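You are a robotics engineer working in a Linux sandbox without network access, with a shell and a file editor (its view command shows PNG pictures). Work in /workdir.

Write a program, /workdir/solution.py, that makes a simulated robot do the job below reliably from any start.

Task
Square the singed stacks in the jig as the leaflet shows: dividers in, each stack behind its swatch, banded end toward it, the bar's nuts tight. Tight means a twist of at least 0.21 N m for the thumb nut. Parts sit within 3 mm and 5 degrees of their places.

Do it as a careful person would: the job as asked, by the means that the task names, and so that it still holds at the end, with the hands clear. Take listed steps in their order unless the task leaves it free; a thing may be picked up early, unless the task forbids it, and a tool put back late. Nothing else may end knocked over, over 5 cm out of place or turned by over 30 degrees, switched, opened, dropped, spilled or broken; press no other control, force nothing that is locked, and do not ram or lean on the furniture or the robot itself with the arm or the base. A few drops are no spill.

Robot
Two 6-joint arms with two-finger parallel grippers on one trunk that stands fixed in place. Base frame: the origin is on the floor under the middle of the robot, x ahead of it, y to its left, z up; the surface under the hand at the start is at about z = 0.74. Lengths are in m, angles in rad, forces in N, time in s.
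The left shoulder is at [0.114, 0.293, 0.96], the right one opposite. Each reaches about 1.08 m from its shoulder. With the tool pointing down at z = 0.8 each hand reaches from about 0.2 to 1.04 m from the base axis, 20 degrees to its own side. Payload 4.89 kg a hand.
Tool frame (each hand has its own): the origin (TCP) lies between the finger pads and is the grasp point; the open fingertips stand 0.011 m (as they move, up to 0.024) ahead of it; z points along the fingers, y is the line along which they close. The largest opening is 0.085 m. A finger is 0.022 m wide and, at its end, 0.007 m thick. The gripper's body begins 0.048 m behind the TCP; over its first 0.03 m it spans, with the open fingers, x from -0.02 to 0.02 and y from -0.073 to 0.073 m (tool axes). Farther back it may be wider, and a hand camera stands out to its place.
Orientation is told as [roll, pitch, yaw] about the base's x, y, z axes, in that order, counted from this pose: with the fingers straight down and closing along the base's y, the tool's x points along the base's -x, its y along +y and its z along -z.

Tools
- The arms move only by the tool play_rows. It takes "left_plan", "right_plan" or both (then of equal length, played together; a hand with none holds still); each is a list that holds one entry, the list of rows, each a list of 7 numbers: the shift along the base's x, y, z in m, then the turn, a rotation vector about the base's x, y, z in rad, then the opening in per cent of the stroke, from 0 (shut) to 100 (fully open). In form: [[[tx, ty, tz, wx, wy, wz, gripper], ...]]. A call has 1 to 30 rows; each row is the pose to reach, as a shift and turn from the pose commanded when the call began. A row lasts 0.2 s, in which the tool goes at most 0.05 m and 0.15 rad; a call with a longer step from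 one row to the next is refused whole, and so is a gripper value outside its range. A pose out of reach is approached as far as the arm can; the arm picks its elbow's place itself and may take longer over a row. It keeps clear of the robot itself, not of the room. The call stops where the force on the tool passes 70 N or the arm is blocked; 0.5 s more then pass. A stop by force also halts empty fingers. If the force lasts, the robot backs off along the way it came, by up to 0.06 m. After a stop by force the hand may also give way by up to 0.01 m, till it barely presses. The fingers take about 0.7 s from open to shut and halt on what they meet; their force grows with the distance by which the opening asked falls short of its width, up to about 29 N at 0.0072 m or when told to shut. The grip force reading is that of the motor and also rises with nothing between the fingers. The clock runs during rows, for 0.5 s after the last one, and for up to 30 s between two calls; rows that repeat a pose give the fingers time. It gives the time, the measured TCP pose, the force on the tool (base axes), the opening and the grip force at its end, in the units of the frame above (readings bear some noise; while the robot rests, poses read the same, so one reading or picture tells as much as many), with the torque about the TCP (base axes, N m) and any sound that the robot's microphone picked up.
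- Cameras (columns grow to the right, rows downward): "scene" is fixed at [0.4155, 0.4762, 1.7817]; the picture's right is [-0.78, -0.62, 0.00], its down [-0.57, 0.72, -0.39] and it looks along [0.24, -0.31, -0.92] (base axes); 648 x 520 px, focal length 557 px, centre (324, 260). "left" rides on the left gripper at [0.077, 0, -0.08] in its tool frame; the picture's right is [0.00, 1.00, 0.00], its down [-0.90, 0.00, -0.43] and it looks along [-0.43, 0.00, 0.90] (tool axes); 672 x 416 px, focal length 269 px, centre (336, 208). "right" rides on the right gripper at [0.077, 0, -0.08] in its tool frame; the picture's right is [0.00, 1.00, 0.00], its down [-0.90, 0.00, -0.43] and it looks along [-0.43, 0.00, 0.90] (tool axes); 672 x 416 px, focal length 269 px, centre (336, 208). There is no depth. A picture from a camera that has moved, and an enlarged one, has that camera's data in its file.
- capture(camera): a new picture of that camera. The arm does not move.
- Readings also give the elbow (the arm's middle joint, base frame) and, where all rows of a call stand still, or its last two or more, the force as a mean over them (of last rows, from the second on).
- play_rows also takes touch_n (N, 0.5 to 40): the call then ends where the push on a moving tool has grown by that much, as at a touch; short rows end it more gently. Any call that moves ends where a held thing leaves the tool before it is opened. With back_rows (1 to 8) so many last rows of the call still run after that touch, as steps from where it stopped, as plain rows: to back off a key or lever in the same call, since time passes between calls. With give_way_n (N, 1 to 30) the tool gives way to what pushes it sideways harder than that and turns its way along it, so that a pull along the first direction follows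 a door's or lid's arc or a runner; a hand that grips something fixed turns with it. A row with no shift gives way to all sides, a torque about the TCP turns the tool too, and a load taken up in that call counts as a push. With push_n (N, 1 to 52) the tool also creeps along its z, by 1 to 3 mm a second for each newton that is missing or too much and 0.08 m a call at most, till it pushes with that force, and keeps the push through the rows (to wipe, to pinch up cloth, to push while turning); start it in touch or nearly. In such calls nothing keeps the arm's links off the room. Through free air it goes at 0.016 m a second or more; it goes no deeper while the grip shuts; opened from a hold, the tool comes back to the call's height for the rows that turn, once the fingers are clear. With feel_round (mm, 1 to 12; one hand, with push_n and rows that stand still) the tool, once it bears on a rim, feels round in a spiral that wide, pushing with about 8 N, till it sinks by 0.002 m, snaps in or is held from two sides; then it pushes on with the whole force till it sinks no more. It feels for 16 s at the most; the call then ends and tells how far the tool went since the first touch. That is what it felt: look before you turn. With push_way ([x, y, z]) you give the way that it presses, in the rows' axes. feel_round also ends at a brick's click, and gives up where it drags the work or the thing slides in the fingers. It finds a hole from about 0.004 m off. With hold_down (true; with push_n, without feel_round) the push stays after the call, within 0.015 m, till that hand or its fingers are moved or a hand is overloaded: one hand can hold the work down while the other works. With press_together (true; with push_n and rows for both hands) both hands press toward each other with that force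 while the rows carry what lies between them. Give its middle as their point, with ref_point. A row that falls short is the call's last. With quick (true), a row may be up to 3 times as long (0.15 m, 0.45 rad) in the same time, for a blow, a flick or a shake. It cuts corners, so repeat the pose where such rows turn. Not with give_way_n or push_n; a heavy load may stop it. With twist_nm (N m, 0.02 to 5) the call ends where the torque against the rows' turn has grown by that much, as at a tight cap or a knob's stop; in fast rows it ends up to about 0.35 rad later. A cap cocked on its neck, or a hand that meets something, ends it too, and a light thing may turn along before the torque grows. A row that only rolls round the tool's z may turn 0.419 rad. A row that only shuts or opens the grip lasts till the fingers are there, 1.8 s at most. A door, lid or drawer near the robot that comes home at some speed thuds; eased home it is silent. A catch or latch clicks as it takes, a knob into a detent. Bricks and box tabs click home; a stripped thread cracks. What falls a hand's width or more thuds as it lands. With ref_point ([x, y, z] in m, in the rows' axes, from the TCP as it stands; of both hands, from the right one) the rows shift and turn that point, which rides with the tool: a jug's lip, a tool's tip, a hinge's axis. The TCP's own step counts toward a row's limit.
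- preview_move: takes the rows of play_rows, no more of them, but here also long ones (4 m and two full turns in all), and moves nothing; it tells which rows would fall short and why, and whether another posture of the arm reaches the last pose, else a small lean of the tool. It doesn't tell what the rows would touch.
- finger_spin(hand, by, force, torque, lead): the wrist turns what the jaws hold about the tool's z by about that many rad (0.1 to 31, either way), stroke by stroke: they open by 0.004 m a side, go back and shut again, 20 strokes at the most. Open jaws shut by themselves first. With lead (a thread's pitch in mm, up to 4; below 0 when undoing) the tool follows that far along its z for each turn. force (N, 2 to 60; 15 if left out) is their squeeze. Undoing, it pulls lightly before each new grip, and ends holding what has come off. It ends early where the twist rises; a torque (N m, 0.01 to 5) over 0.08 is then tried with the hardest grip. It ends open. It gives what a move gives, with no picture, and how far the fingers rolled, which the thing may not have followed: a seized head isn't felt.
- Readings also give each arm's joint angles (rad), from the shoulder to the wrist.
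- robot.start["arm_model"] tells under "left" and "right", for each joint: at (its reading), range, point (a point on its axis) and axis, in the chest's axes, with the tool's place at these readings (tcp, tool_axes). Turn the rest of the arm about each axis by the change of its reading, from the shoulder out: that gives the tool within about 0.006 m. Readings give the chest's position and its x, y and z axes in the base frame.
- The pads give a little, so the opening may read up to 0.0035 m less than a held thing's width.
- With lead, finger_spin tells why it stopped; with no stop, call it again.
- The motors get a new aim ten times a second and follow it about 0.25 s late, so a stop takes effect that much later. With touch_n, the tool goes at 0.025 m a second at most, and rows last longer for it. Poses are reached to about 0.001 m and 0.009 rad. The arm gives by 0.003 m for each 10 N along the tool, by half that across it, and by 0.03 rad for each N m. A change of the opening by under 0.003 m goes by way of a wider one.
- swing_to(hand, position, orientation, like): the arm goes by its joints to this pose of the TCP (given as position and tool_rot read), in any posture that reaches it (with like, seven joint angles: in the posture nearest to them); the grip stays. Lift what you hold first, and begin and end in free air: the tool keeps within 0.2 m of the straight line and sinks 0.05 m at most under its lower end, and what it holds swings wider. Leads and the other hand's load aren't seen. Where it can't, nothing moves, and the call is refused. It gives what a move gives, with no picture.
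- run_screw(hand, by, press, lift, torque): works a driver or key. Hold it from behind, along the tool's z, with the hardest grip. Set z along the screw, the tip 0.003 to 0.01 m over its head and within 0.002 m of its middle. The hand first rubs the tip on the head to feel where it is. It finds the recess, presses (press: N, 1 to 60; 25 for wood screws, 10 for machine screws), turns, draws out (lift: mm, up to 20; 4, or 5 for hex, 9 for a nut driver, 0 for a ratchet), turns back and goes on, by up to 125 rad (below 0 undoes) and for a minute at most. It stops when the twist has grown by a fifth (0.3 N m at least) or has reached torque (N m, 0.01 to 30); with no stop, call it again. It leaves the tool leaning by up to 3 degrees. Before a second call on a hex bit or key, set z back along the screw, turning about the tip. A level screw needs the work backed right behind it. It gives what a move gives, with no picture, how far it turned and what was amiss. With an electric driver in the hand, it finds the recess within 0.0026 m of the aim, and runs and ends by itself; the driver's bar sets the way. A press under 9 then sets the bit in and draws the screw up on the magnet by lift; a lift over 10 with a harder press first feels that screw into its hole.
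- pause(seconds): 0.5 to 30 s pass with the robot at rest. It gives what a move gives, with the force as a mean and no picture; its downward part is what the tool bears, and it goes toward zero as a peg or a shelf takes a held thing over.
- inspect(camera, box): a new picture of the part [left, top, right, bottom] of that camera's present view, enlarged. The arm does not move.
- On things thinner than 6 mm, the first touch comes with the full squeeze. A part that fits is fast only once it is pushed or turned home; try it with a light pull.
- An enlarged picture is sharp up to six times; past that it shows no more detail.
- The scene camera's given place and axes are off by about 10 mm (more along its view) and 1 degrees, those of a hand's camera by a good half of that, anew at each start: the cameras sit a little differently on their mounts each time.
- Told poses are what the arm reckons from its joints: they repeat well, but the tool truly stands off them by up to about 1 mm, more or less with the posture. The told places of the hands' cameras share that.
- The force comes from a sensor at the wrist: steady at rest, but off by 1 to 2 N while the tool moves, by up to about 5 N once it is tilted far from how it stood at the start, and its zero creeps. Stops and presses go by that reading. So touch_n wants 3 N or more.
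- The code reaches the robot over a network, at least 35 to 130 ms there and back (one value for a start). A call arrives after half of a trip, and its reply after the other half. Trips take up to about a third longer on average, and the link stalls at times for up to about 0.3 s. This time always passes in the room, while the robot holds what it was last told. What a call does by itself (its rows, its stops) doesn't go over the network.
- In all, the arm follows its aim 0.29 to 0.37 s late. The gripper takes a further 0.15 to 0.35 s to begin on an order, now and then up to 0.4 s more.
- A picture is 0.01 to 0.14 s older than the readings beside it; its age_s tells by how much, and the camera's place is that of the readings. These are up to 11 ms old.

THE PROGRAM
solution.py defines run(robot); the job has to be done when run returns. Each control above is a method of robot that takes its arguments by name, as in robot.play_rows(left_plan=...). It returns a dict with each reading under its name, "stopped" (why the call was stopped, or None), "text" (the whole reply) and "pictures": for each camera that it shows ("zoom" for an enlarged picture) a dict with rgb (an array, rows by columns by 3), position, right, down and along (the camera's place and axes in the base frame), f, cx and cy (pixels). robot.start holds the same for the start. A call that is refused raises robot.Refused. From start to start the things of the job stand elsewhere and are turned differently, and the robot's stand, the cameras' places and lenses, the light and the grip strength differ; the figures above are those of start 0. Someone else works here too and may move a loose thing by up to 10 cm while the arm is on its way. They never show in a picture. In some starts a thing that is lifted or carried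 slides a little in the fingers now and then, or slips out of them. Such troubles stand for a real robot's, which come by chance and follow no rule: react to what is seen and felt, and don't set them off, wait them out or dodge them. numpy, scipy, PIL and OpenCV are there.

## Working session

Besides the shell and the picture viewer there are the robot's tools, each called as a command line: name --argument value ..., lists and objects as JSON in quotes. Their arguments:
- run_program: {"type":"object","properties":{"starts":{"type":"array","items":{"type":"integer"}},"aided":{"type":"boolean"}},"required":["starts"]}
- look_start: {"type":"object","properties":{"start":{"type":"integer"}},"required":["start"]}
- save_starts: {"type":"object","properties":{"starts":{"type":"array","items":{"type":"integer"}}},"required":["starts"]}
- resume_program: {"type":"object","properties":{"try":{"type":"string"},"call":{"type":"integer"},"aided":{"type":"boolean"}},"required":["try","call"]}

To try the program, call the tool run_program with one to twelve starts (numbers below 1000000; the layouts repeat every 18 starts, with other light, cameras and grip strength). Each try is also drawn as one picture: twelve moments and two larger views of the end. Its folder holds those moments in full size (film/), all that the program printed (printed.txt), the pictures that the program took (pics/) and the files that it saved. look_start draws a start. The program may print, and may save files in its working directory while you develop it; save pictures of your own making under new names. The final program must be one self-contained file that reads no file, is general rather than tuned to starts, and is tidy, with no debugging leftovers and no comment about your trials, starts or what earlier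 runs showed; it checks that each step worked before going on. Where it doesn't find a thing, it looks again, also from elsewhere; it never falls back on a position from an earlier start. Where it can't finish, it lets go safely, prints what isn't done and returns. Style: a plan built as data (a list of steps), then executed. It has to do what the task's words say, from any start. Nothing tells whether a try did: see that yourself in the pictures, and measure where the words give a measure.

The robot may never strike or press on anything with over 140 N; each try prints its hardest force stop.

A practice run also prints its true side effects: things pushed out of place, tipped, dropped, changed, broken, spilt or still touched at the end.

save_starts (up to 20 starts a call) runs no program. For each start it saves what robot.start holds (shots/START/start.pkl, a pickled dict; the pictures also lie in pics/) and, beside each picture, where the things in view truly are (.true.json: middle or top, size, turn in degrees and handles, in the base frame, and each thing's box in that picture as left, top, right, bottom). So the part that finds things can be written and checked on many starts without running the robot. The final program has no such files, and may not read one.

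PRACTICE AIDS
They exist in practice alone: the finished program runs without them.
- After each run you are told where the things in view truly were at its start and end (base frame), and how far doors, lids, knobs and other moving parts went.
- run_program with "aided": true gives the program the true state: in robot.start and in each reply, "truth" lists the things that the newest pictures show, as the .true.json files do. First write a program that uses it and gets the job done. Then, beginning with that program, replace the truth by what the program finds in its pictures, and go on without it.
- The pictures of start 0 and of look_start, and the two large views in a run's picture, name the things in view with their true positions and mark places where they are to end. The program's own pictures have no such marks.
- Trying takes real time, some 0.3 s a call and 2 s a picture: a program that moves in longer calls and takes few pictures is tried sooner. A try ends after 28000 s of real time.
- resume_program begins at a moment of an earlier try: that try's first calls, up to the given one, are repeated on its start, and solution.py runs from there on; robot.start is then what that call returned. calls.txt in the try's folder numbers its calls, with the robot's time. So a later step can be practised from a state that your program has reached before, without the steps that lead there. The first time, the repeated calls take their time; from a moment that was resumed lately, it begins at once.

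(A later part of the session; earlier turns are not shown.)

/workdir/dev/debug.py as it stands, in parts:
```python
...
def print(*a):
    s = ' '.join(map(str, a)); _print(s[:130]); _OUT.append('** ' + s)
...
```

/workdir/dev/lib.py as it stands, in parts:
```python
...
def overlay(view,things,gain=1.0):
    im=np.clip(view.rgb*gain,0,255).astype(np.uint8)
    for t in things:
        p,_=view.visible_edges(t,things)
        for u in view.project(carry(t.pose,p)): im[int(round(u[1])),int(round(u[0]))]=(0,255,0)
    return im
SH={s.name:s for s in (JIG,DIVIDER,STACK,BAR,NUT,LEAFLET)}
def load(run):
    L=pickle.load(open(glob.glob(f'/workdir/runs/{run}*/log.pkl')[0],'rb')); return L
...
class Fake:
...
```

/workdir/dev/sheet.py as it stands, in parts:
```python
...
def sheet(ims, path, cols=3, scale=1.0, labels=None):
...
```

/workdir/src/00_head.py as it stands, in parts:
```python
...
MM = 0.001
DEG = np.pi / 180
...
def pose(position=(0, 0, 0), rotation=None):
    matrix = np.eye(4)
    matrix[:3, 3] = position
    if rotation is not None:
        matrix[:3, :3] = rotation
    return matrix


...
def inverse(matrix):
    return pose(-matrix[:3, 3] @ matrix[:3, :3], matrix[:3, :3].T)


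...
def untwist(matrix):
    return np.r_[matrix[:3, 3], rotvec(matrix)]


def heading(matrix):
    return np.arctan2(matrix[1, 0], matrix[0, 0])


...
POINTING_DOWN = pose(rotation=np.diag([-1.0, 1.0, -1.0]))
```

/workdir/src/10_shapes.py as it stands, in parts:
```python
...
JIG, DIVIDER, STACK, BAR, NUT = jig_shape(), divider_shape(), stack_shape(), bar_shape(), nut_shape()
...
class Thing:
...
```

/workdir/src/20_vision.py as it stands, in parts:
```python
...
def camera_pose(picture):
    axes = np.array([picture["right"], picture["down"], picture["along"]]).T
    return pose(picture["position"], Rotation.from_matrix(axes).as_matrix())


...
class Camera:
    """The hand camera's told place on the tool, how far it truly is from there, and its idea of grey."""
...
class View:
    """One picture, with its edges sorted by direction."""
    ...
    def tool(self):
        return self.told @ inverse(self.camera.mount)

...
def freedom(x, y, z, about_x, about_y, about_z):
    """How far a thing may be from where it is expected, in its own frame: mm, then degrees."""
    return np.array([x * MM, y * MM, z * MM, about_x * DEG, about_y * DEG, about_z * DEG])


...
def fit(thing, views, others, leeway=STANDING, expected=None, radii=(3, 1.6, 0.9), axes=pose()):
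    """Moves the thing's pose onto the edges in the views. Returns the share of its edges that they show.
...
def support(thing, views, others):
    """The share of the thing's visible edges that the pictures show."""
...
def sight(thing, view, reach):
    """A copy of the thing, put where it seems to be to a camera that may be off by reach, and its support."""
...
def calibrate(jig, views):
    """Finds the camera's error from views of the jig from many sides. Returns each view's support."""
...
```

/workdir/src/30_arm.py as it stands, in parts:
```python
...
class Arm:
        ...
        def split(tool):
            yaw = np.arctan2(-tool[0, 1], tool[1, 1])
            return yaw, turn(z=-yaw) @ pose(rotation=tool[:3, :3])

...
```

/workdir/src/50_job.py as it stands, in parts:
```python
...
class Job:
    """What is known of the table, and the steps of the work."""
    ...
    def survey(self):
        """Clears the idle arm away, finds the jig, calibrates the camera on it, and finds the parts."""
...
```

run_program --starts '[47,48,49,50,51,52]'

```text
start 47: the program ran to its end; ended at 930 s after 240 calls; force stops 0; side effects: none; picture: runs/026_start47/film.png
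truly, at the start (base frame, m): squaring jig middle [0.761, 0.156, 0.815], turned -135.0 degrees; black lining stack middle [0.471, -0.023, 0.802], turned -142.0 degrees; blue lining stack middle [0.913, 0.344, 0.802], turned -129.0 degrees; grey lining stack middle [0.568, 0.056, 0.802], turned 42.0 degrees; brown lining stack middle [1.003, 0.457, 0.802], turned -129.0 degrees; divider middle [1.048, 0.513, 0.784], turned -129.0 degrees; divider middle [0.955, 0.398, 0.784], turned -129.0 degrees; divider middle [0.517, 0.01, 0.784], turned -138.0 degrees; clamp bar middle [0.384, -0.069, 0.756], turned -48.0 degrees; thumb nut middle [0.892, 0.546, 0.757], turned 141.0 degrees; thumb nut middle [0.805, 0.454, 0.757], turned -32.0 degrees; divider board middle [0.467, 0.006, 0.75], turned -138.0 degrees; squaring leaflet middle [0.884, -0.109, 0.873], turned -132.0 degrees
truly, at the end (base frame, m): squaring jig middle [0.76, 0.156, 0.815], turned -135.0 degrees; black lining stack middle [0.816, 0.211, 0.807], turned -135.0 degrees; blue lining stack middle [0.779, 0.173, 0.807], turned -135.0 degrees; grey lining stack middle [0.742, 0.136, 0.807], turned -135.0 degrees; brown lining stack middle [0.705, 0.101, 0.807], turned -135.0 degrees; divider middle [0.797, 0.194, 0.789], turned -135.0 degrees; divider middle [0.761, 0.156, 0.789], turned -135.0 degrees; divider middle [0.723, 0.119, 0.789], turned -135.0 degrees; clamp bar middle [0.758, 0.159, 0.868], turned -135.0 degrees; thumb nut middle [0.845, 0.246, 0.883], turned 133.0 degrees; thumb nut middle [0.671, 0.072, 0.883], turned -68.0 degrees; squaring leaflet middle [0.884, -0.109, 0.873], turned -132.0 degrees; divider board middle [0.467, 0.006, 0.75], turned -138.0 degrees; sandal leaflet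 middle [0.471, -0.698, 0.983], turned -135.0 degrees
All steps are done.

start 48: the program ran to its end; ended at 3111 s after 1066 calls; force stops 0; side effects: none; picture: runs/026_start48/film.png
truly, at the start (base frame, m): squaring jig middle [0.761, 0.226, 0.815], turned -135.0 degrees; black lining stack middle [0.449, 0.032, 0.802], turned -138.0 degrees; blue lining stack middle [0.862, 0.394, 0.802], turned -133.0 degrees; grey lining stack middle [0.556, 0.129, 0.802], turned 42.0 degrees; brown lining stack middle [0.96, 0.499, 0.802], turned -133.0 degrees; divider middle [1.009, 0.551, 0.784], turned -133.0 degrees; divider middle [0.908, 0.444, 0.784], turned -133.0 degrees; divider middle [0.505, 0.083, 0.784], turned -138.0 degrees; clamp bar middle [0.373, 0.003, 0.756], turned -48.0 degrees; thumb nut middle [0.869, 0.582, 0.757], turned 113.0 degrees; thumb nut middle [0.758, 0.491, 0.757], turned 137.0 degrees; divider board middle [0.456, 0.078, 0.75], turned -138.0 degrees; squaring leaflet middle [0.945, 0.031, 0.873], turned -142.0 degrees
truly, at the end (base frame, m): squaring jig middle [0.761, 0.227, 0.815], turned -135.0 degrees; black lining stack middle [0.816, 0.279, 0.807], turned -135.0 degrees; blue lining stack middle [0.78, 0.246, 0.807], turned -135.0 degrees; grey lining stack middle [0.742, 0.208, 0.807], turned -135.0 degrees; brown lining stack middle [0.705, 0.17, 0.807], turned -135.0 degrees; divider middle [0.798, 0.264, 0.789], turned -135.0 degrees; divider middle [0.724, 0.188, 0.789], turned 45.0 degrees; divider middle [0.76, 0.228, 0.789], turned -135.0 degrees; clamp bar middle [0.758, 0.228, 0.868], turned -135.0 degrees; thumb nut middle [0.845, 0.316, 0.883], turned 105.0 degrees; thumb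 nut middle [0.671, 0.143, 0.883], turned 128.0 degrees; sandal leaflet middle [0.471, -0.627, 0.983], turned -135.0 degrees; squaring leaflet middle [0.945, 0.031, 0.873], turned -142.0 degrees; divider board middle [0.456, 0.078, 0.75], turned -138.0 degrees
dividers into their slots: the jig is not where it was
dividers into their slots: the jig is not where it was
dividers into their slots: the jig is not where it was
dividers into their slots: the jig is not where it was
dividers into their slots: the jig is not where it was
dividers into their slots: the jig is not where it was
black stack behind its swatch: the black stack does not go into its place
clamp bar onto the studs: the jig is not where it was
clamp bar onto the studs: the jig is not where it was
clamp bar onto the studs: the steel bar does not go into its place
clamp bar onto the studs: the jig is not where it was
clamp bar onto the studs: the jig is not where it was
clamp bar onto the studs: the jig is not where it was
All steps are done.

start 49: the program ran to its end; ended at 999 s after 278 calls; force stops 0; side effects: none; picture: runs/026_start49/film.png
truly, at the start (base frame, m): squaring jig middle [0.761, 0.156, 0.815], turned -135.0 degrees; black lining stack middle [0.467, -0.048, 0.802], turned -141.0 degrees; blue lining stack middle [0.882, 0.322, 0.802], turned -130.0 degrees; grey lining stack middle [0.579, 0.044, 0.802], turned 39.0 degrees; brown lining stack middle [0.975, 0.433, 0.802], turned -130.0 degrees; divider middle [1.021, 0.488, 0.784], turned -130.0 degrees; divider middle [0.926, 0.375, 0.784], turned -130.0 degrees; divider middle [0.526, 0.001, 0.784], turned -141.0 degrees; clamp bar middle [0.425, -0.128, 0.756], turned -33.0 degrees; thumb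 nut middle [0.866, 0.524, 0.757], turned 140.0 degrees; thumb nut middle [0.766, 0.43, 0.758], turned -36.0 degrees; divider board middle [0.476, -0.002, 0.75], turned -141.0 degrees; squaring leaflet middle [0.851, -0.076, 0.873], turned -137.0 degrees
truly, at the end (base frame, m): squaring jig middle [0.761, 0.156, 0.815], turned -135.0 degrees; black lining stack middle [0.817, 0.211, 0.807], turned -135.0 degrees; blue lining stack middle [0.779, 0.175, 0.807], turned -135.0 degrees; grey lining stack middle [0.742, 0.137, 0.807], turned -135.0 degrees; brown lining stack middle [0.705, 0.101, 0.807], turned -135.0 degrees; divider middle [0.761, 0.155, 0.789], turned 45.0 degrees; divider middle [0.797, 0.194, 0.789], turned -135.0 degrees; divider middle [0.724, 0.119, 0.789], turned -135.0 degrees; clamp bar middle [0.757, 0.159, 0.868], turned 45.0 degrees; thumb nut middle [0.845, 0.246, 0.883], turned 130.0 degrees; thumb nut middle [0.671, 0.072, 0.883], turned -47.0 degrees; squaring leaflet middle [0.851, -0.076, 0.873], turned -137.0 degrees; divider board middle [0.476, -0.002, 0.75], turned -141.0 degrees; sandal leaflet middle [0.471, -0.698, 0.983], turned -135.0 degrees
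dividers into their slots: the arm was stopped on its way: stopped in row 12 (left hand): the held thing left the tool; the commanded pose is now the measured one
All steps are done.

start 50: the program ran to its end; ended at 1143 s after 333 calls; force stops 0; side effects: none; picture: runs/026_start50/film.png
truly, at the start (base frame, m): squaring jig middle [0.761, 0.226, 0.815], turned -135.0 degrees; black lining stack middle [0.458, 0.012, 0.802], turned -131.0 degrees; blue lining stack middle [0.885, 0.45, 0.802], turned -145.0 degrees; grey lining stack middle [0.552, 0.121, 0.802], turned 49.0 degrees; brown lining stack middle [1.003, 0.533, 0.802], turned -145.0 degrees; divider middle [1.062, 0.574, 0.784], turned -145.0 degrees; divider middle [0.94, 0.489, 0.784], turned -145.0 degrees; divider middle [0.507, 0.07, 0.784], turned -131.0 degrees; clamp bar middle [0.41, -0.007, 0.756], turned -40.0 degrees; thumb nut middle [0.921, 0.649, 0.757], turned 125.0 degrees; thumb nut middle [0.803, 0.567, 0.757], turned 125.0 degrees; divider board middle [0.459, 0.059, 0.75], turned -131.0 degrees; squaring leaflet middle [0.885, -0.015, 0.873], turned -147.0 degrees
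truly, at the end (base frame, m): squaring jig middle [0.761, 0.226, 0.815], turned -135.0 degrees; black lining stack middle [0.817, 0.282, 0.807], turned -135.0 degrees; blue lining stack middle [0.78, 0.246, 0.807], turned -135.0 degrees; grey lining stack middle [0.743, 0.208, 0.807], turned -135.0 degrees; brown lining stack middle [0.706, 0.17, 0.807], turned -135.0 degrees; divider middle [0.797, 0.264, 0.789], turned -135.0 degrees; divider middle [0.724, 0.189, 0.789], turned -135.0 degrees; divider middle [0.761, 0.226, 0.789], turned -135.0 degrees; clamp bar middle [0.759, 0.229, 0.868], turned 45.0 degrees; thumb nut middle [0.845, 0.316, 0.883], turned 83.0 degrees; thumb nut middle [0.671, 0.142, 0.883], turned 82.0 degrees; sandal leaflet middle [0.471, -0.627, 0.983], turned -135.0 degrees; squaring leaflet middle [0.885, -0.015, 0.873], turned -147.0 degrees; divider board middle [0.459, 0.059, 0.75], turned -131.0 degrees
dividers into their slots: the red divider has slid too far in the fingers
blue stack behind its swatch: the arm was stopped on its way: stopped in row 11 (left hand): the held thing left the tool; the commanded pose is now the measured one
All steps are done.

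start 51: the program ran to its end; ended at 983 s after 262 calls; force stops 0; side effects: none; picture: runs/026_start51/film.png
truly, at the start (base frame, m): squaring jig middle [0.761, 0.226, 0.815], turned -135.0 degrees; black lining stack middle [0.465, 0.016, 0.802], turned -140.0 degrees; blue lining stack middle [0.907, 0.42, 0.802], turned -130.0 degrees; grey lining stack middle [0.574, 0.109, 0.802], turned 40.0 degrees; brown lining stack middle [0.999, 0.531, 0.802], turned -130.0 degrees; divider middle [1.045, 0.587, 0.784], turned -130.0 degrees; divider middle [0.95, 0.473, 0.784], turned -130.0 degrees; divider middle [0.523, 0.065, 0.784], turned -140.0 degrees; clamp bar middle [0.388, -0.01, 0.756], turned -50.0 degrees; thumb nut middle [0.889, 0.622, 0.757], turned 140.0 degrees; thumb nut middle [0.797, 0.511, 0.757], turned 140.0 degrees; divider board middle [0.473, 0.062, 0.75], turned -140.0 degrees; squaring leaflet middle [0.876, 0.002, 0.873], turned -142.0 degrees
truly, at the end (base frame, m): squaring jig middle [0.759, 0.227, 0.815], turned -136.0 degrees; black lining stack middle [0.814, 0.282, 0.807], turned -136.0 degrees; blue lining stack middle [0.778, 0.246, 0.807], turned -136.0 degrees; grey lining stack middle [0.74, 0.208, 0.807], turned -136.0 degrees; brown lining stack middle [0.703, 0.172, 0.807], turned -136.0 degrees; divider middle [0.795, 0.264, 0.789], turned -136.0 degrees; divider middle [0.758, 0.227, 0.789], turned -136.0 degrees; divider middle [0.722, 0.19, 0.789], turned -136.0 degrees; clamp bar middle [0.756, 0.229, 0.868], turned -136.0 degrees; thumb nut middle [0.844, 0.316, 0.883], turned 101.0 degrees; thumb nut middle [0.668, 0.144, 0.883], turned 103.0 degrees; squaring leaflet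 middle [0.876, 0.002, 0.873], turned -142.0 degrees; sandal leaflet middle [0.471, -0.627, 0.983], turned -135.0 degrees; divider board middle [0.473, 0.062, 0.75], turned -140.0 degrees
All steps are done.

start 52: the program ran to its end; ended at 987 s after 257 calls; force stops 0; side effects: none; picture: runs/026_start52/film.png
truly, at the start (base frame, m): squaring jig middle [0.796, 0.12, 0.815], turned -135.0 degrees; black lining stack middle [0.505, -0.072, 0.802], turned -129.0 degrees; blue lining stack middle [0.9, 0.285, 0.802], turned -137.0 degrees; grey lining stack middle [0.595, 0.04, 0.802], turned 51.0 degrees; brown lining stack middle [1.006, 0.383, 0.802], turned -137.0 degrees; divider middle [1.058, 0.432, 0.784], turned -137.0 degrees; divider middle [0.95, 0.331, 0.784], turned -137.0 degrees; divider middle [0.552, -0.013, 0.784], turned -129.0 degrees; clamp bar middle [0.434, -0.113, 0.756], turned -39.0 degrees; thumb nut middle [0.912, 0.469, 0.758], turned -138.0 degrees; thumb nut middle [0.806, 0.368, 0.757], turned -159.0 degrees; divider board middle [0.504, -0.025, 0.75], turned -129.0 degrees
truly, at the end (base frame, m): squaring jig middle [0.796, 0.12, 0.815], turned -135.0 degrees; black lining stack middle [0.852, 0.175, 0.807], turned -135.0 degrees; blue lining stack middle [0.815, 0.138, 0.807], turned -135.0 degrees; grey lining stack middle [0.777, 0.102, 0.807], turned -135.0 degrees; brown lining stack middle [0.74, 0.064, 0.807], turned -135.0 degrees; divider middle [0.832, 0.158, 0.789], turned -135.0 degrees; divider middle [0.796, 0.12, 0.789], turned -135.0 degrees; divider middle [0.759, 0.083, 0.789], turned -135.0 degrees; clamp bar middle [0.794, 0.123, 0.868], turned 45.0 degrees; thumb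 nut middle [0.88, 0.21, 0.883], turned -171.0 degrees; thumb nut middle [0.706, 0.036, 0.883], turned 159.0 degrees; divider board middle [0.504, -0.025, 0.75], turned -129.0 degrees; squaring leaflet middle [0.998, -0.057, 0.873], turned -137.0 degrees; sandal leaflet middle [0.507, -0.733, 0.983], turned -135.0 degrees
All steps are done.
```

```bash
cd /workdir; ls runs/026_start48; ls runs/026_start48/pics | head -30; ls runs/026_start48/pics | wc -l; sed -n 1,45p runs/026_start48/calls.txt | cut -c1-160; cat dev/sheet.py
```

```text
calls.txt
film
film.png
pics
printed.txt
solution.py
000_left.json
000_left.png
000_right.json
000_right.png
000_scene.json
000_scene.png
005_left.json
005_left.png
008_left.json
008_left.png
010_left.json
010_left.png
013_left.json
013_left.png
015_left.json
015_left.png
018_zoom.json
018_zoom.png
020_zoom.json
020_zoom.png
023_zoom.json
023_zoom.png
025_zoom.json
025_zoom.png
028_zoom.json
028_zoom.png
031_zoom.json
031_zoom.png
035_left.json
035_left.png
720
1 1.8 s play_rows
2 5.2 s play_rows
3 8.1 s play_rows
4 8.3 s capture
5 12.0 s play_rows
6 12.2 s capture
7 16.3 s play_rows
8 16.4 s capture
9 20.7 s play_rows
10 20.8 s capture
11 24.1 s play_rows
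12 24.2 s capture
13 38.8 s play_rows
14 38.9 s inspect
15 43.6 s play_rows
16 43.8 s inspect
17 48.3 s play_rows
18 48.4 s inspect
19 52.9 s play_rows
20 53.0 s inspect
21 57.3 s play_rows
22 57.5 s inspect
23 62.8 s play_rows
24 62.9 s inspect
25 99.7 s play_rows
26 101.8 s play_rows
27 102.0 s capture
28 104.6 s play_rows
29 104.7 s capture
30 106.3 s play_rows
31 107.8 s play_rows
32 111.4 s play_rows
33 113.4 s play_rows
34 115.8 s play_rows
35 115.9 s capture
36 124.9 s play_rows
37 127.9 s play_rows
38 128.0 s capture
39 132.2 s play_rows
40 132.3 s capture
41 133.8 s play_rows
42 138.9 s play_rows
43 140.8 s play_rows
44 142.9 s play_rows
45 145.5 s play_rows
import numpy as np, cv2
def sheet(ims, path, cols=3, scale=1.0, labels=None):
    h=max(i.shape[0] for i in ims); w=max(i.shape[1] for i in ims)
    rows=(len(ims)+cols-1)//cols
    S=np.zeros((rows*h,cols*w,3),np.uint8)
    for k,i in enumerate(ims):
        i=np.ascontiguousarray(i).copy()
        if i.ndim==2: i=cv2.cvtColor(i,cv2.COLOR_GRAY2RGB)
        if labels is not None: cv2.putText(i,str(labels[k]),(5,20),0,0.6,(255,255,0),2)
        S[(k//cols)*h:(k//cols)*h+i.shape[0],(k%cols)*w:(k%cols)*w+i.shape[1]]=i
    if scale!=1: S=cv2.resize(S,None,fx=scale,fy=scale,interpolation=cv2.INTER_AREA if scale<1 else cv2.INTER_CUBIC)
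    cv2.imwrite(path,S[...,::-1])
```

View /workdir/runs/026_start48/film.png

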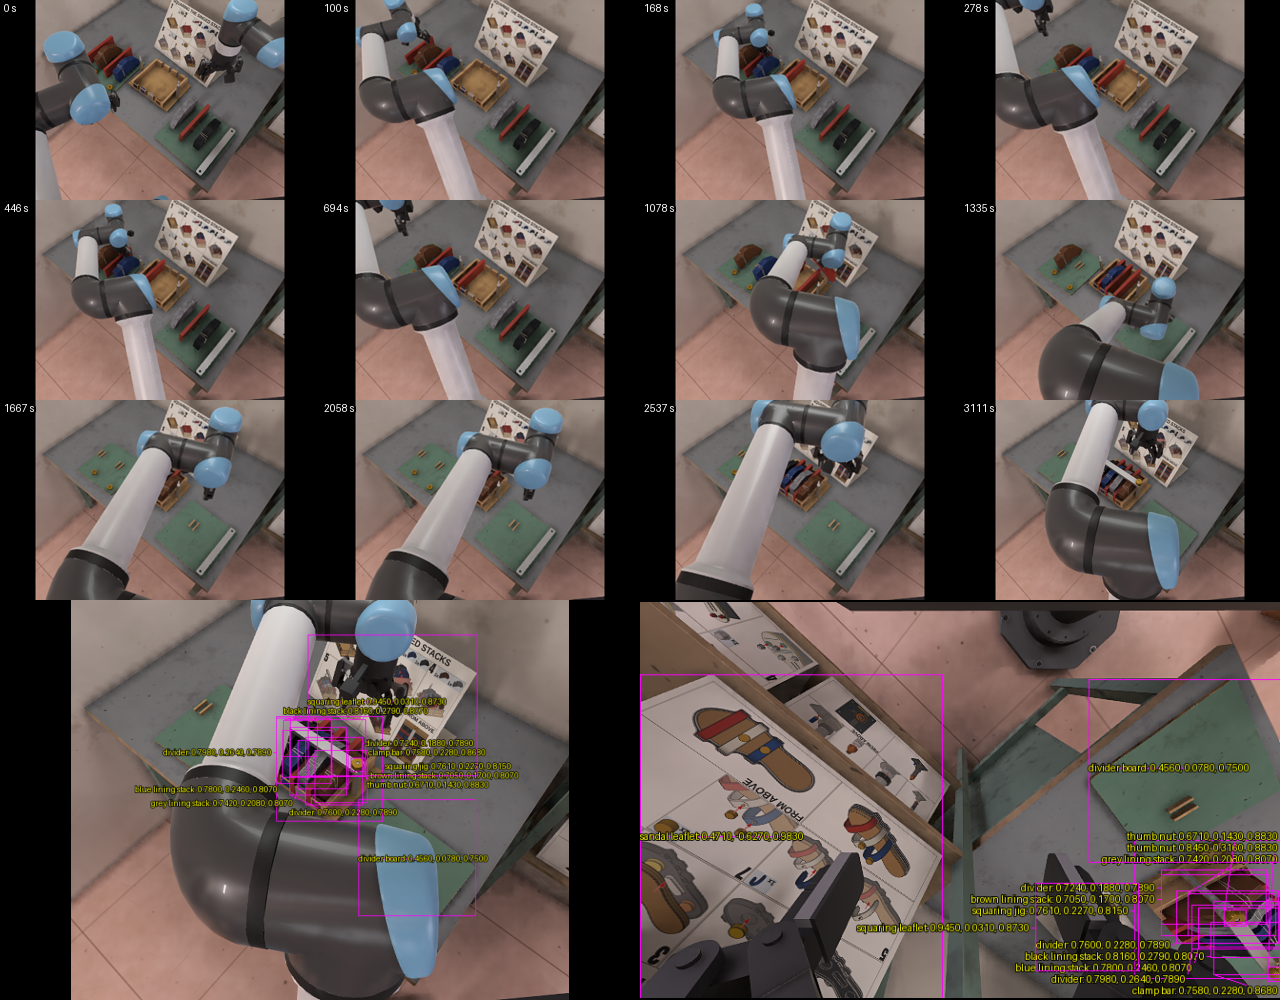

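```bash
cd /workdir/dev; cat ../runs/026_start48/pics/018_zoom.json; echo; cat ../runs/026_start48/pics/005_left.json; echo; cat >> lib.py <<'E'
def pics(run):
    out=[]
    for f in sorted(glob.glob(f'/workdir/runs/{run}*/pics/*.json'),key=lambda f:int(f.split('/')[-1].split('_')[0])):
        if f.endswith(('left.json','zoom.json')): out.append(f)
    return out
def readpic(f):
    j=json.load(open(f)); j['rgb']=cv2.imread(f[:-4]+'png')[...,::-1].copy(); return j
E
python3 - <<'E'
from lib import *
P=pics('026_start48'); print(len(P)); print([p.split('/')[-1][:-5] for p in P[:40]])
ims=[readpic(p)['rgb'] for p in P[1:13]]; sheet(ims,'/workdir/tmp/a.png',cols=4,scale=0.62)
E
```

```text
{"position": [0.831, 0.2975, 1.1518], "right": [0.7104, -0.7037, -0.0061], "down": [-0.6767, -0.6855, 0.2686], "along": [-0.1932, -0.1867, -0.9632], "f": 403.0, "cx": 336.0, "cy": 208.0, "age_s": 0.022}
{"position": [0.5002, 0.3811, 1.2302], "right": [0.0861, 0.9963, 0.0018], "down": [0.8988, -0.0784, 0.4314], "along": [0.4299, -0.0355, -0.9022], "f": 269.3, "cx": 336.0, "cy": 208.0, "age_s": 0.039}
358
['000_left', '005_left', '008_left', '010_left', '013_left', '015_left', '018_zoom', '020_zoom', '023_zoom', '025_zoom', '028_zoom', '031_zoom', '035_left', '037_left', '045_left', '049_left', '052_left', '059_left', '062_left', '066_left', '073_left', '077_left', '081_left', '085_left', '087_left', '100_left', '103_left', '105_left', '107_left', '109_left', '112_zoom', '114_zoom', '117_zoom', '121_zoom', '123_zoom', '125_zoom', '128_left', '134_left', '138_left', '142_left']
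```

View /workdir/tmp/a.png

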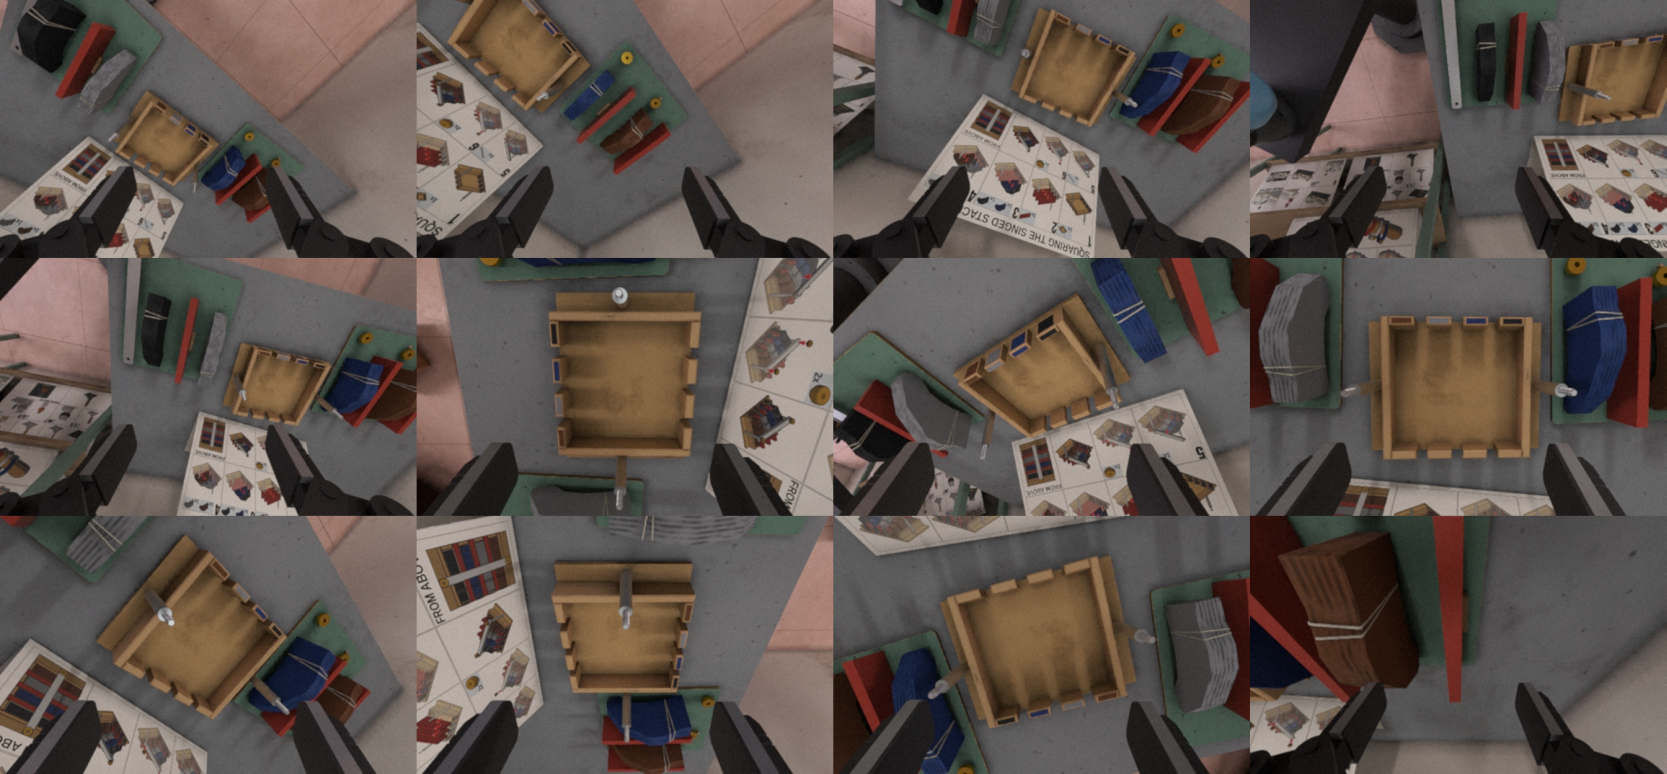

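```bash
cd /workdir/dev; cat >> lib.py <<'E'
def survey_job(run):
    """Replays the survey of a final-build run on its saved pictures."""
    P=pics(run); r=Fake(); r.start=pickle.load(open(f'/workdir/shots/{int(run.split("start")[1])%18}/start.pkl','rb')); job=Job(r)
    it=iter(P[1:]); job.idle.move=lambda *a,**k:None; job.V=[]
    def travel(goal):
        job.arm.reply=dict(job.arm.reply,left_position=goal[:3,3],left_tool_rot=Rotation.from_matrix((goal@POINTING_DOWN)[:3,:3]).as_euler('xyz'))
    def look(zoom=1):
        job.V.append(View(readpic(next(it)),job.camera,0.0852)); return job.V[-1]
    job.travel=travel; job.look=look; job.survey(); return job,P
E
cat > t30.py <<'E'
from lib import *
for run in sys.argv[1:]:
    job,P=survey_job(run)
    print(run,'jig',job.jig.pose[:3,3]*1e3,heading(job.jig.pose)/DEG,job.jig.pose[2,:2]/DEG,'err',untwist(job.camera.error)/freedom(1,1,1,1,1,1),'grey',job.camera.grey)
    print('  sup',np.array([support(job.jig,[v],job.things) for v in job.V]),'grain',np.round([v.grain for v in job.V[:11:3]],4)*1e3)
    pickle.dump((job.camera.mount,job.camera.error,job.camera.grey,[(t.shape.name,t.colour,t.pose) for t in job.things]),open(f'../tmp/{run}.pkl','wb'))
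E
python3 t30.py 026_start48 & python3 t30.py 026_start50; wait; grep -h calibrate ../runs/02[35]*/log.txt | cut -c1-200
```

```text
026_start50 jig [761.29 227.47 741.01] -134.97699749023403 [-0.04 -0.09] err [-1.11  2.47 -2.25  0.32 -0.7  -0.12] grey [98. 93. 85.]
  sup [0.75 0.81 0.8  0.79 0.76 0.76 0.8  0.75 0.75 0.8  0.81] grain [5.6 7.6 6.2 5. ]
026_start48 jig [759.44 225.49 739.81] -135.13006207229847 [ 0.15 -0.19] err [ 4.86  1.2   7.2   0.48 -0.37  0.15] grey [96. 94. 94.]
  sup [0.72 0.72 0.72 0.72 0.72 0.69 0.42 0.75 0.66 0.65 0.68] grain [ 7.9 11.5  9.5  8.1]
  calibrate 5.4s [79.7 81.5 84.9 82.2 85.2 85.3 76.3 78.5 81.7 80.2 81.9] err=[-2.5  2.4  0.1 -0.3 -0.2  0.1] jig=[760.9 155.5 740.8] -135.0
  calibrate 5.6s [68.8 71.3 78.9 75.6 77.2 70.9 69.8 69.3 77.6 76.  79.5] err=[-2.5  2.3  0.3 -0.3 -0.2  0.1] jig=[760.9 155.5 740.6] 45.0
  calibrate 5.7s [75.6 71.5 75.7 75.2 76.3 77.8 69.  72.4 73.5 77.1 70.2] err=[-1.   6.4 -0.5 -0.2  0.   0.2] jig=[760.5 154.9 741.6] -135.0
  calibrate 5.7s [67.9 63.5 70.8 68.8 69.3 68.8 64.7 64.3 70.7 73.  69.9] err=[-0.7  6.1 -0.4 -0.3  0.   0.2] jig=[760.6 154.8 741.7] 45.0
  calibrate 5.6s [88.7 78.  79.4 84.9 86.7 79.7 80.1 80.8 79.8 84.2 77.7] err=[-0.7  4.  -0.3  0.6 -0.1 -0.1] jig=[762.4 175.1 740.4] 136.8
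  calibrate 5.7s [80.4 66.6 70.2 68.8 73.9 67.2 78.3 79.3 74.9 73.1 68.3] err=[-0.9  3.8  0.4  0.6 -0.  -0.1] jig=[762.5 175.2 739.8] -43.2
  calibrate 5.6s [80.1 79.2 82.  78.7 78.6 82.4 74.7 78.9 76.9 80.3 78.1] err=[ 0.4 -0.5 -3.7  0.3 -0.4 -0.4] jig=[760.  155.2 740.4] -135.0
  calibrate 5.7s [71.8 70.4 76.5 72.9 73.6 68.9 70.  72.5 75.4 76.3 77. ] err=[ 0.6 -0.6 -3.4  0.3 -0.4 -0.4] jig=[760.  155.2 740.1] 45.0
  calibrate 5.9s [79.7 80.8 81.9 77.6 83.7 81.7 76.4 80.7 76.2 76.1 77.4] err=[ 1.8  1.3 22.2  0.2  0.3 -0.5] jig=[760.8 226.1 740.2] -135.0
  calibrate 5.8s [69.2 73.9 74.8 72.2 77.8 67.7 74.  73.9 73.5 71.1 75.3] err=[ 2.   1.2 22.5  0.2  0.3 -0.5] jig=[760.8 226.1 739.9] 45.0
  calibrate 5.6s [67.  74.7 80.6 77.7 75.1 77.8 67.8 70.9 75.5 72.7 66.1] err=[-4.9  3.   2.4 -0.1 -0.2  0.1] jig=[796.  121.3 741.1] -135.0
  calibrate 5.5s [58.7 66.3 72.9 71.8 67.8 68.6 65.8 65.1 74.3 69.  63.8] err=[-4.6  2.7  2.7 -0.2 -0.2  0.1] jig=[796.  121.3 741.1] 44.9
  calibrate 5.0s [80.3 79.3 79.9 77.4 81.1 82.2 72.2 75.4 78.5 79.4 75.1] err=[-0.3 -0.  -2.9  0.2  0.4  0.2] jig=[796.9 121.6 740.7] -135.0
  calibrate 5.3s [71.  69.8 74.1 72.3 72.7 69.6 69.5 68.5 79.1 75.  73. ] err=[-0.1 -0.7 -2.7  0.1  0.4  0.3] jig=[797.  121.5 740.6] 45.0
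  calibrate 5.1s [78.7 82.  82.5 80.  83.5 86.2 74.1 79.7 81.7 83.2 79.7] err=[-3.4  4.  -0.1  0.7 -0.8  0.2] jig=[760.3 156.1 740.6] -135.0
  calibrate 5.1s [68.3 71.7 75.9 72.4 76.2 71.  69.2 72.3 79.2 78.4 78.7] err=[-3.4  3.9  0.2  0.7 -0.8  0.2] jig=[760.3 156.1 740.5] 45.0
  calibrate 5.5s [82.6 81.  83.1 79.8 85.7 85.8 74.7 79.1 81.5 81.5 78.8] err=[ 2.8  1.3  1.2  0.2  0.1 -0.4] jig=[760.9 154.5 740.5] -135.0
  calibrate 5.4s [72.5 70.8 76.5 71.8 77.2 71.8 70.1 72.5 78.2 76.  77.7] err=[ 2.8  1.1  1.4  0.2  0.  -0.4] jig=[760.9 154.5 740.4] 45.0
  calibrate 5.5s [76.9 77.2 80.4 76.4 78.1 79.1 70.4 76.7 77.  74.4 74.6] err=[ 1.4  1.1 -3.6  0.5 -0.3 -0.5] jig=[760.9 227.5 740.8] -135.0
  calibrate 5.5s [67.2 68.6 73.6 69.8 73.2 67.8 69.2 73.1 73.5 67.8 74.6] err=[ 1.5  0.8 -3.2  0.4 -0.3 -0.5] jig=[760.9 227.6 740.5] 45.0
```

```bash
cd /workdir/dev; cat > t31.py <<'E'
from lib import *
run=sys.argv[1]; mount,err,grey,th=pickle.load(open(f'../tmp/{run}.pkl','rb')); cam=Camera(mount,err,grey); P=pics(run)
things=[Thing(SH[n],c,p) for n,c,p in th]; jig=things[0]
R=[readpic(p) for p in P[1:12]]; V=[View(r,cam,0.0852) for r in R]
for r,v in zip(R,V):
    c,s=sight(jig,v,5*MM); print(r['age_s'],r['f'],r['cx'],r['cy'],round(support(jig,[v],things),2),round(s,2),untwist(inverse(jig.pose)@c.pose)/freedom(1,1,1,1,1,1))
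sheet([overlay(v,[jig],1.5) for v in V[5:9]],'../tmp/a.png',cols=2,scale=1.3)
for drop in ([],[6]):
  for k in range(2):
    cam.error=pose() if k==0 else err; j=Thing(JIG,'wooden',jig.pose); W=[v for i,v in enumerate(V) if i not in drop]
    s=calibrate(j,W); print(drop,k,s,j.pose[:3,3]*1e3,heading(j.pose)/DEG,untwist(cam.error)/freedom(1,1,1,1,1,1))
E
python3 t31.py 026_start48
```

```text
0.039 269.3 336.0 208.0 0.72 0.71 [ 0.53 -0.29  1.36 -0.29  0.04  0.04]
0.033 269.3 336.0 208.0 0.72 0.75 [-0.32  0.37  0.91 -0.17 -0.38 -0.02]
0.021 269.3 336.0 208.0 0.72 0.72 [-0.19 -0.32  1.06 -0.16  0.17  0.07]
0.024 269.3 336.0 208.0 0.72 0.72 [-1.97  1.11 -2.74  0.37  0.33 -0.04]
0.033 269.3 336.0 208.0 0.72 0.73 [ 0.02  0.24  0.2  -0.35  0.38  0.13]
0.022 403.0 336.0 208.0 0.69 0.72 [-0.   -0.15  0.31  0.43  0.04  0.03]
0.032 403.0 336.0 208.0 0.42 0.77 [-1.37  1.94  1.37  0.31  0.21  0.12]
0.036 403.0 336.0 208.0 0.75 0.77 [ 0.19 -0.04  0.2  -0.12 -0.04  0.05]
0.039 403.0 336.0 208.0 0.66 0.77 [ 0.11 -1.04 -1.   -0.15 -0.04  0.21]
0.028 403.0 336.0 208.0 0.65 0.75 [ 0.42 -0.71 -0.82 -0.09 -0.3   0.11]
0.044 403.0 336.0 208.0 0.68 0.75 [-0.27  0.27  0.82  0.4  -0.35 -0.03]
[] 0 [0.72 0.72 0.72 0.72 0.72 0.69 0.43 0.75 0.66 0.65 0.68] [759.44 225.49 739.81] -135.1305375939113 [ 4.86  1.2   7.2   0.48 -0.37  0.15]
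[] 1 [0.72 0.72 0.72 0.72 0.72 0.69 0.43 0.75 0.66 0.65 0.68] [759.44 225.49 739.81] -135.13226091173757 [ 4.86  1.21  7.2   0.48 -0.37  0.15]
[6] 0 [0.73 0.7  0.71 0.73 0.71 0.72 0.75 0.69 0.68 0.69] [759.33 225.61 739.39] -135.08365721868674 [ 4.82  1.24  7.57  0.51 -0.34  0.13]
[6] 1 [0.73 0.69 0.71 0.73 0.71 0.72 0.75 0.69 0.68 0.69] [759.33 225.61 739.4 ] -135.08381957547923 [ 4.83  1.24  7.56  0.51 -0.34  0.13]
```

View /workdir/tmp/a.png

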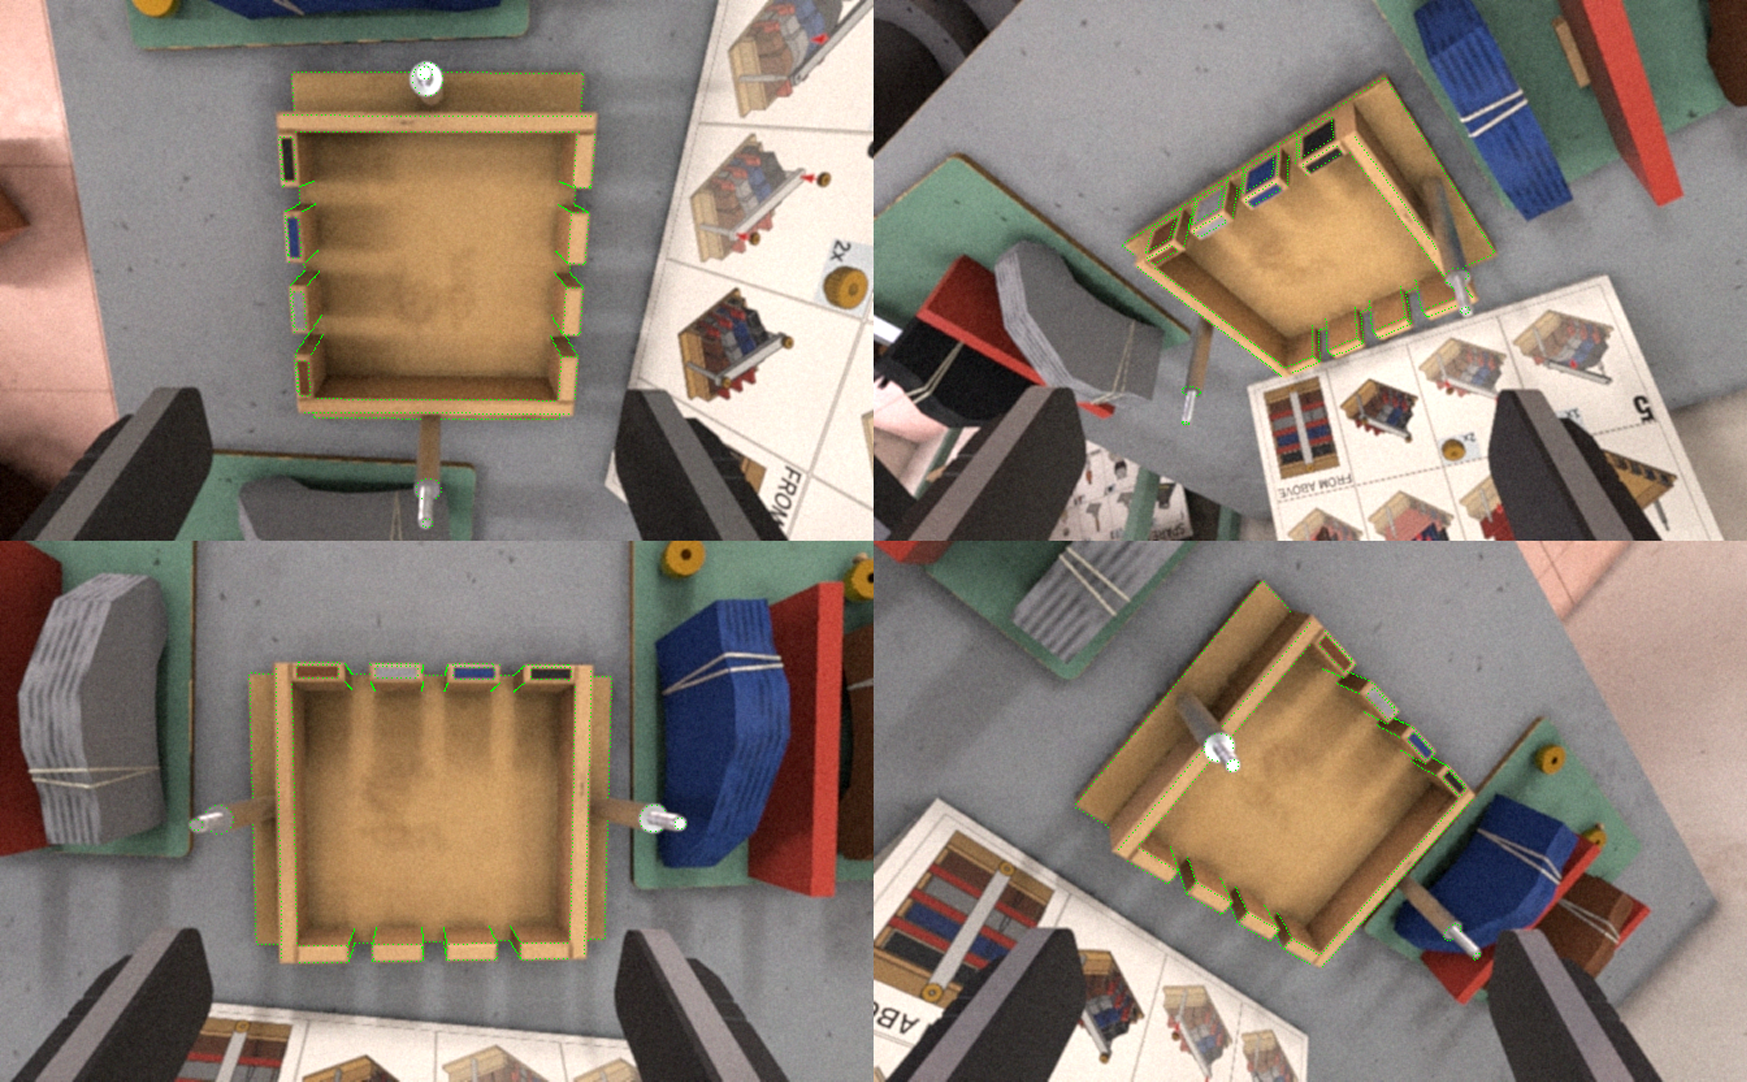

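```bash
cd /workdir/dev; cat > t32.py <<'E'
from lib import *
run=sys.argv[1]; mount,err,grey,th=pickle.load(open(f'../tmp/{run}.pkl','rb')); cam=Camera(mount,err,grey); P=pics(run)
things=[Thing(SH[n],c,p) for n,c,p in th]; jig=things[0]; ims=[]; last=None
for p in P[12:]:
    if 'zoom' in p: continue
    j=json.load(open(p)); tool=camera_pose(j)@inverse(mount); rel=(inverse(jig.pose)@tool)[:3,3]
    if np.abs(rel[:2]).max()>0.14 or rel[2]>0.24: continue
    v=View(readpic(p),cam,0.028); c=Thing(JIG,'wooden',jig.pose); s0=support(c,[v],[]); s=fit(c,[v],[],freedom(20,20,3,0.3,0.3,1))
    print(p.split('/')[-1][:-10],(rel*1e3).round(),'lean %2.0f yaw %4.0f'%(np.arccos(-tool[2,2])/DEG,np.arctan2(-tool[0,1],tool[1,1])/DEG),'%.2f %.2f'%(s0,s),(untwist(inverse(jig.pose)@c.pose)/freedom(1,1,1,1,1,1)).round(1))
E
python3 t32.py 026_start48 | awk 'NR<=24 || NR%3==0' | head -64
```

```text
049 [-53. -26. 129.] lean 19 yaw  -45 0.31 0.69 [-0.4  0.9  1.6  0.1  0.2  0.1]
052 [-52. -28. 140.] lean 21 yaw  -45 0.34 0.68 [-0.7  0.8  1.5  0.1  0.2  0.1]
059 [-53. -28. 155.] lean 22 yaw  -45 0.49 0.76 [-0.5  0.6  1.5  0.1  0.2  0.1]
077 [  0.  48. 120.] lean  1 yaw  135 0.33 0.67 [-1.4 -1.1  0.9  0.5 -0.2  0.1]
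081 [  1.  49. 154.] lean  1 yaw  135 0.38 0.67 [-1.3 -0.7  0.5  0.6 -0.4  0. ]
138 [  1.  47. 119.] lean  0 yaw  135 0.31 0.66 [-1.5 -1.1  0.8  0.4 -0.3  0.1]
142 [  1.  49. 155.] lean  0 yaw  135 0.40 0.70 [-1.2 -0.8  0.9  0.6 -0.4  0. ]
196 [  0.  42. 120.] lean  0 yaw  135 0.30 0.68 [-1.5 -0.8  0.7  0.5 -0.4  0.1]
200 [  1.  41. 154.] lean  0 yaw  136 0.39 0.68 [-1.1 -0.8  0.6  0.6 -0.4  0.1]
250 [  1.  41. 120.] lean  0 yaw  135 0.28 0.73 [-1.4 -0.8  0.9  0.6 -0.4  0.1]
252 [  0.  43. 120.] lean  1 yaw  135 0.21 0.66 [-1.5 -0.9  0.7  0.5 -0.3  0. ]
256 [  1.  42. 154.] lean  0 yaw  135 0.44 0.68 [-0.9 -0.4  0.7  0.6 -0.3  0.1]
308 [  0.  47. 120.] lean  0 yaw  135 0.26 0.63 [-1.6 -1.2  0.8  0.4 -0.2  0. ]
310 [  0.  50. 122.] lean  7 yaw  135 0.31 0.62 [-1.5 -0.8  0.9  0.4 -0.3  0.1]
314 [  1.  51. 156.] lean  8 yaw  135 0.38 0.66 [-1.3 -0.7  1.   0.4 -0.2  0.1]
359 [  1. -82. 125.] lean 10 yaw  135 0.27 0.61 [-1.3 -0.5  1.3  0.4 -0.2 -0.1]
363 [  1. -81. 159.] lean 10 yaw  136 0.38 0.69 [-1.  -0.9  1.2  0.4 -0.2  0. ]
402 [138.  67. 117.] lean 70 yaw  -40 0.31 0.43 [-1.6 -1.8 -0.5 -0.2  0.2  0.3]
406 [ 53. -84. 127.] lean 60 yaw  135 0.35 0.58 [-1.3  0.1  0.7  0.4  0.2 -0.1]
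408 [ 53. -82. 127.] lean 60 yaw  135 0.41 0.60 [-1.2  0.1  0.6  0.4  0.1 -0.2]
414 [ 53. -83. 147.] lean 60 yaw  135 0.54 0.73 [-1.2 -0.2  0.8  0.4  0.1 -0.2]
429 [ -1. -28. 124.] lean 10 yaw  -45 0.49 0.69 [-0.3  0.8  1.2  0.   0.2  0.1]
435 [ -1. -27. 154.] lean 10 yaw  -45 0.52 0.70 [-0.4  0.9  1.  -0.   0.1  0.1]
448 [-26.  -5. 192.] lean  0 yaw  -45 0.43 0.55 [-0.5  1.1  0.7  0.1  0.1 -0. ]
471 [-78. -25. 191.] lean 10 yaw  135 0.29 0.41 [-0.9 -0.6  1.5  0.5 -0.3  0. ]
478 [-78. -25. 190.] lean  9 yaw  135 0.27 0.40 [-0.9 -1.1  1.6  0.4 -0.1 -0.1]
487 [-78. -24. 183.] lean  7 yaw  135 0.29 0.40 [-1.1 -0.7  1.4  0.5 -0.2  0.1]
496 [-80. -21. 174.] lean  6 yaw  135 0.24 0.39 [-1.1 -0.8  1.5  0.5 -0.3  0. ]
557 [ 78. -29. 192.] lean 10 yaw  135 0.24 0.29 [-0.3 -0.7  0.7  0.3 -0.2 -0. ]
586 [ 26.  -6. 186.] lean  1 yaw  -45 0.25 0.30 [-0.3  1.   0.9  0.2 -0.1 -0. ]
614 [  0.  -3. 188.] lean  1 yaw -135 0.16 0.17 [ 0.1 -0.   0.7  0.2  0.1  0. ]
621 [  0.  -3. 187.] lean  1 yaw -135 0.17 0.19 [-0.3 -0.4  1.  -0.1 -0.2 -0.4]
628 [ -3.  -3. 187.] lean  2 yaw -135 0.19 0.20 [-0.2  0.   0.5 -0.2 -0.3 -0.4]
636 [  2.  -4. 179.] lean  1 yaw -135 0.16 0.16 [-0.1 -0.4  0.7  0.2 -0.2 -0.2]
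644 [  6.  -5. 187.] lean  2 yaw -135 0.16 0.17 [ 0.1 -0.2  0.4  0.2 -0.1 -0. ]
703 [  0.  -4. 184.] lean  0 yaw -135 0.17 0.17 [ 0.1  0.1  0.3  0.2 -0.1 -0. ]
710 [  0.  -4. 184.] lean  1 yaw -135 0.16 0.18 [ 0.2 -0.2  0.8  0.3  0.1  0.1]
718 [  2.  -3. 185.] lean  2 yaw -135 0.15 0.16 [ 0.3  0.   0.8  0.2 -0.3 -0.1]
727 [ -3.  -3. 219.] lean  2 yaw -135 0.18 0.19 [ 0.6  0.2  0.9  0.1 -0.1  0.1]
785 [  2.  -3. 185.] lean  4 yaw -135 0.22 0.23 [ 0.3 -0.2  0.4  0.2  0.1  0. ]
792 [  3.  -5. 185.] lean  4 yaw -135 0.21 0.20 [-0.  -0.3  0.3  0.2  0.2  0. ]
799 [ -2.  -3. 185.] lean  5 yaw -135 0.24 0.24 [ 0.2 -0.4  0.5  0.2  0.  -0. ]
807 [  5.  -3. 185.] lean  4 yaw -135 0.19 0.24 [-0.8 -0.5  1.2  0.2 -0.1 -0.1]
817 [ -6.  -3. 211.] lean  4 yaw -135 0.21 0.24 [-1.  -0.   1.   0.2 -0.4  0. ]
876 [ -0.  -3. 219.] lean  1 yaw -135 0.18 0.26 [-1.5 -0.   1.9  0.3 -0.3 -0. ]
938 [  0.  -3. 222.] lean  1 yaw -135 0.19 0.27 [-1.3 -0.6  2.   0.3 -0.2  0. ]
998 [ -0.  -4. 178.] lean  1 yaw -135 0.15 0.24 [-1.5 -0.3  1.4  0.4 -0.   0.1]
1005 [  3.  -4. 188.] lean  1 yaw -135 0.15 0.17 [-0.1 -0.2  0.6  0.3  0.1  0.1]
1065 [  0.  -4. 174.] lean  0 yaw -135 0.16 0.15 [ 0.2 -0.2  0.6  0.2 -0.4 -0.2]
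1092 [-124.   -4.  180.] lean  1 yaw  -60 0.31 0.34 [-0.1  0.4  0.7 -0.   0.  -0.3]
1126 [122.  -4. 190.] lean  1 yaw  -39 0.28 0.30 [-0.6  0.5  0.3 -0.1  0.1  0.1]
```

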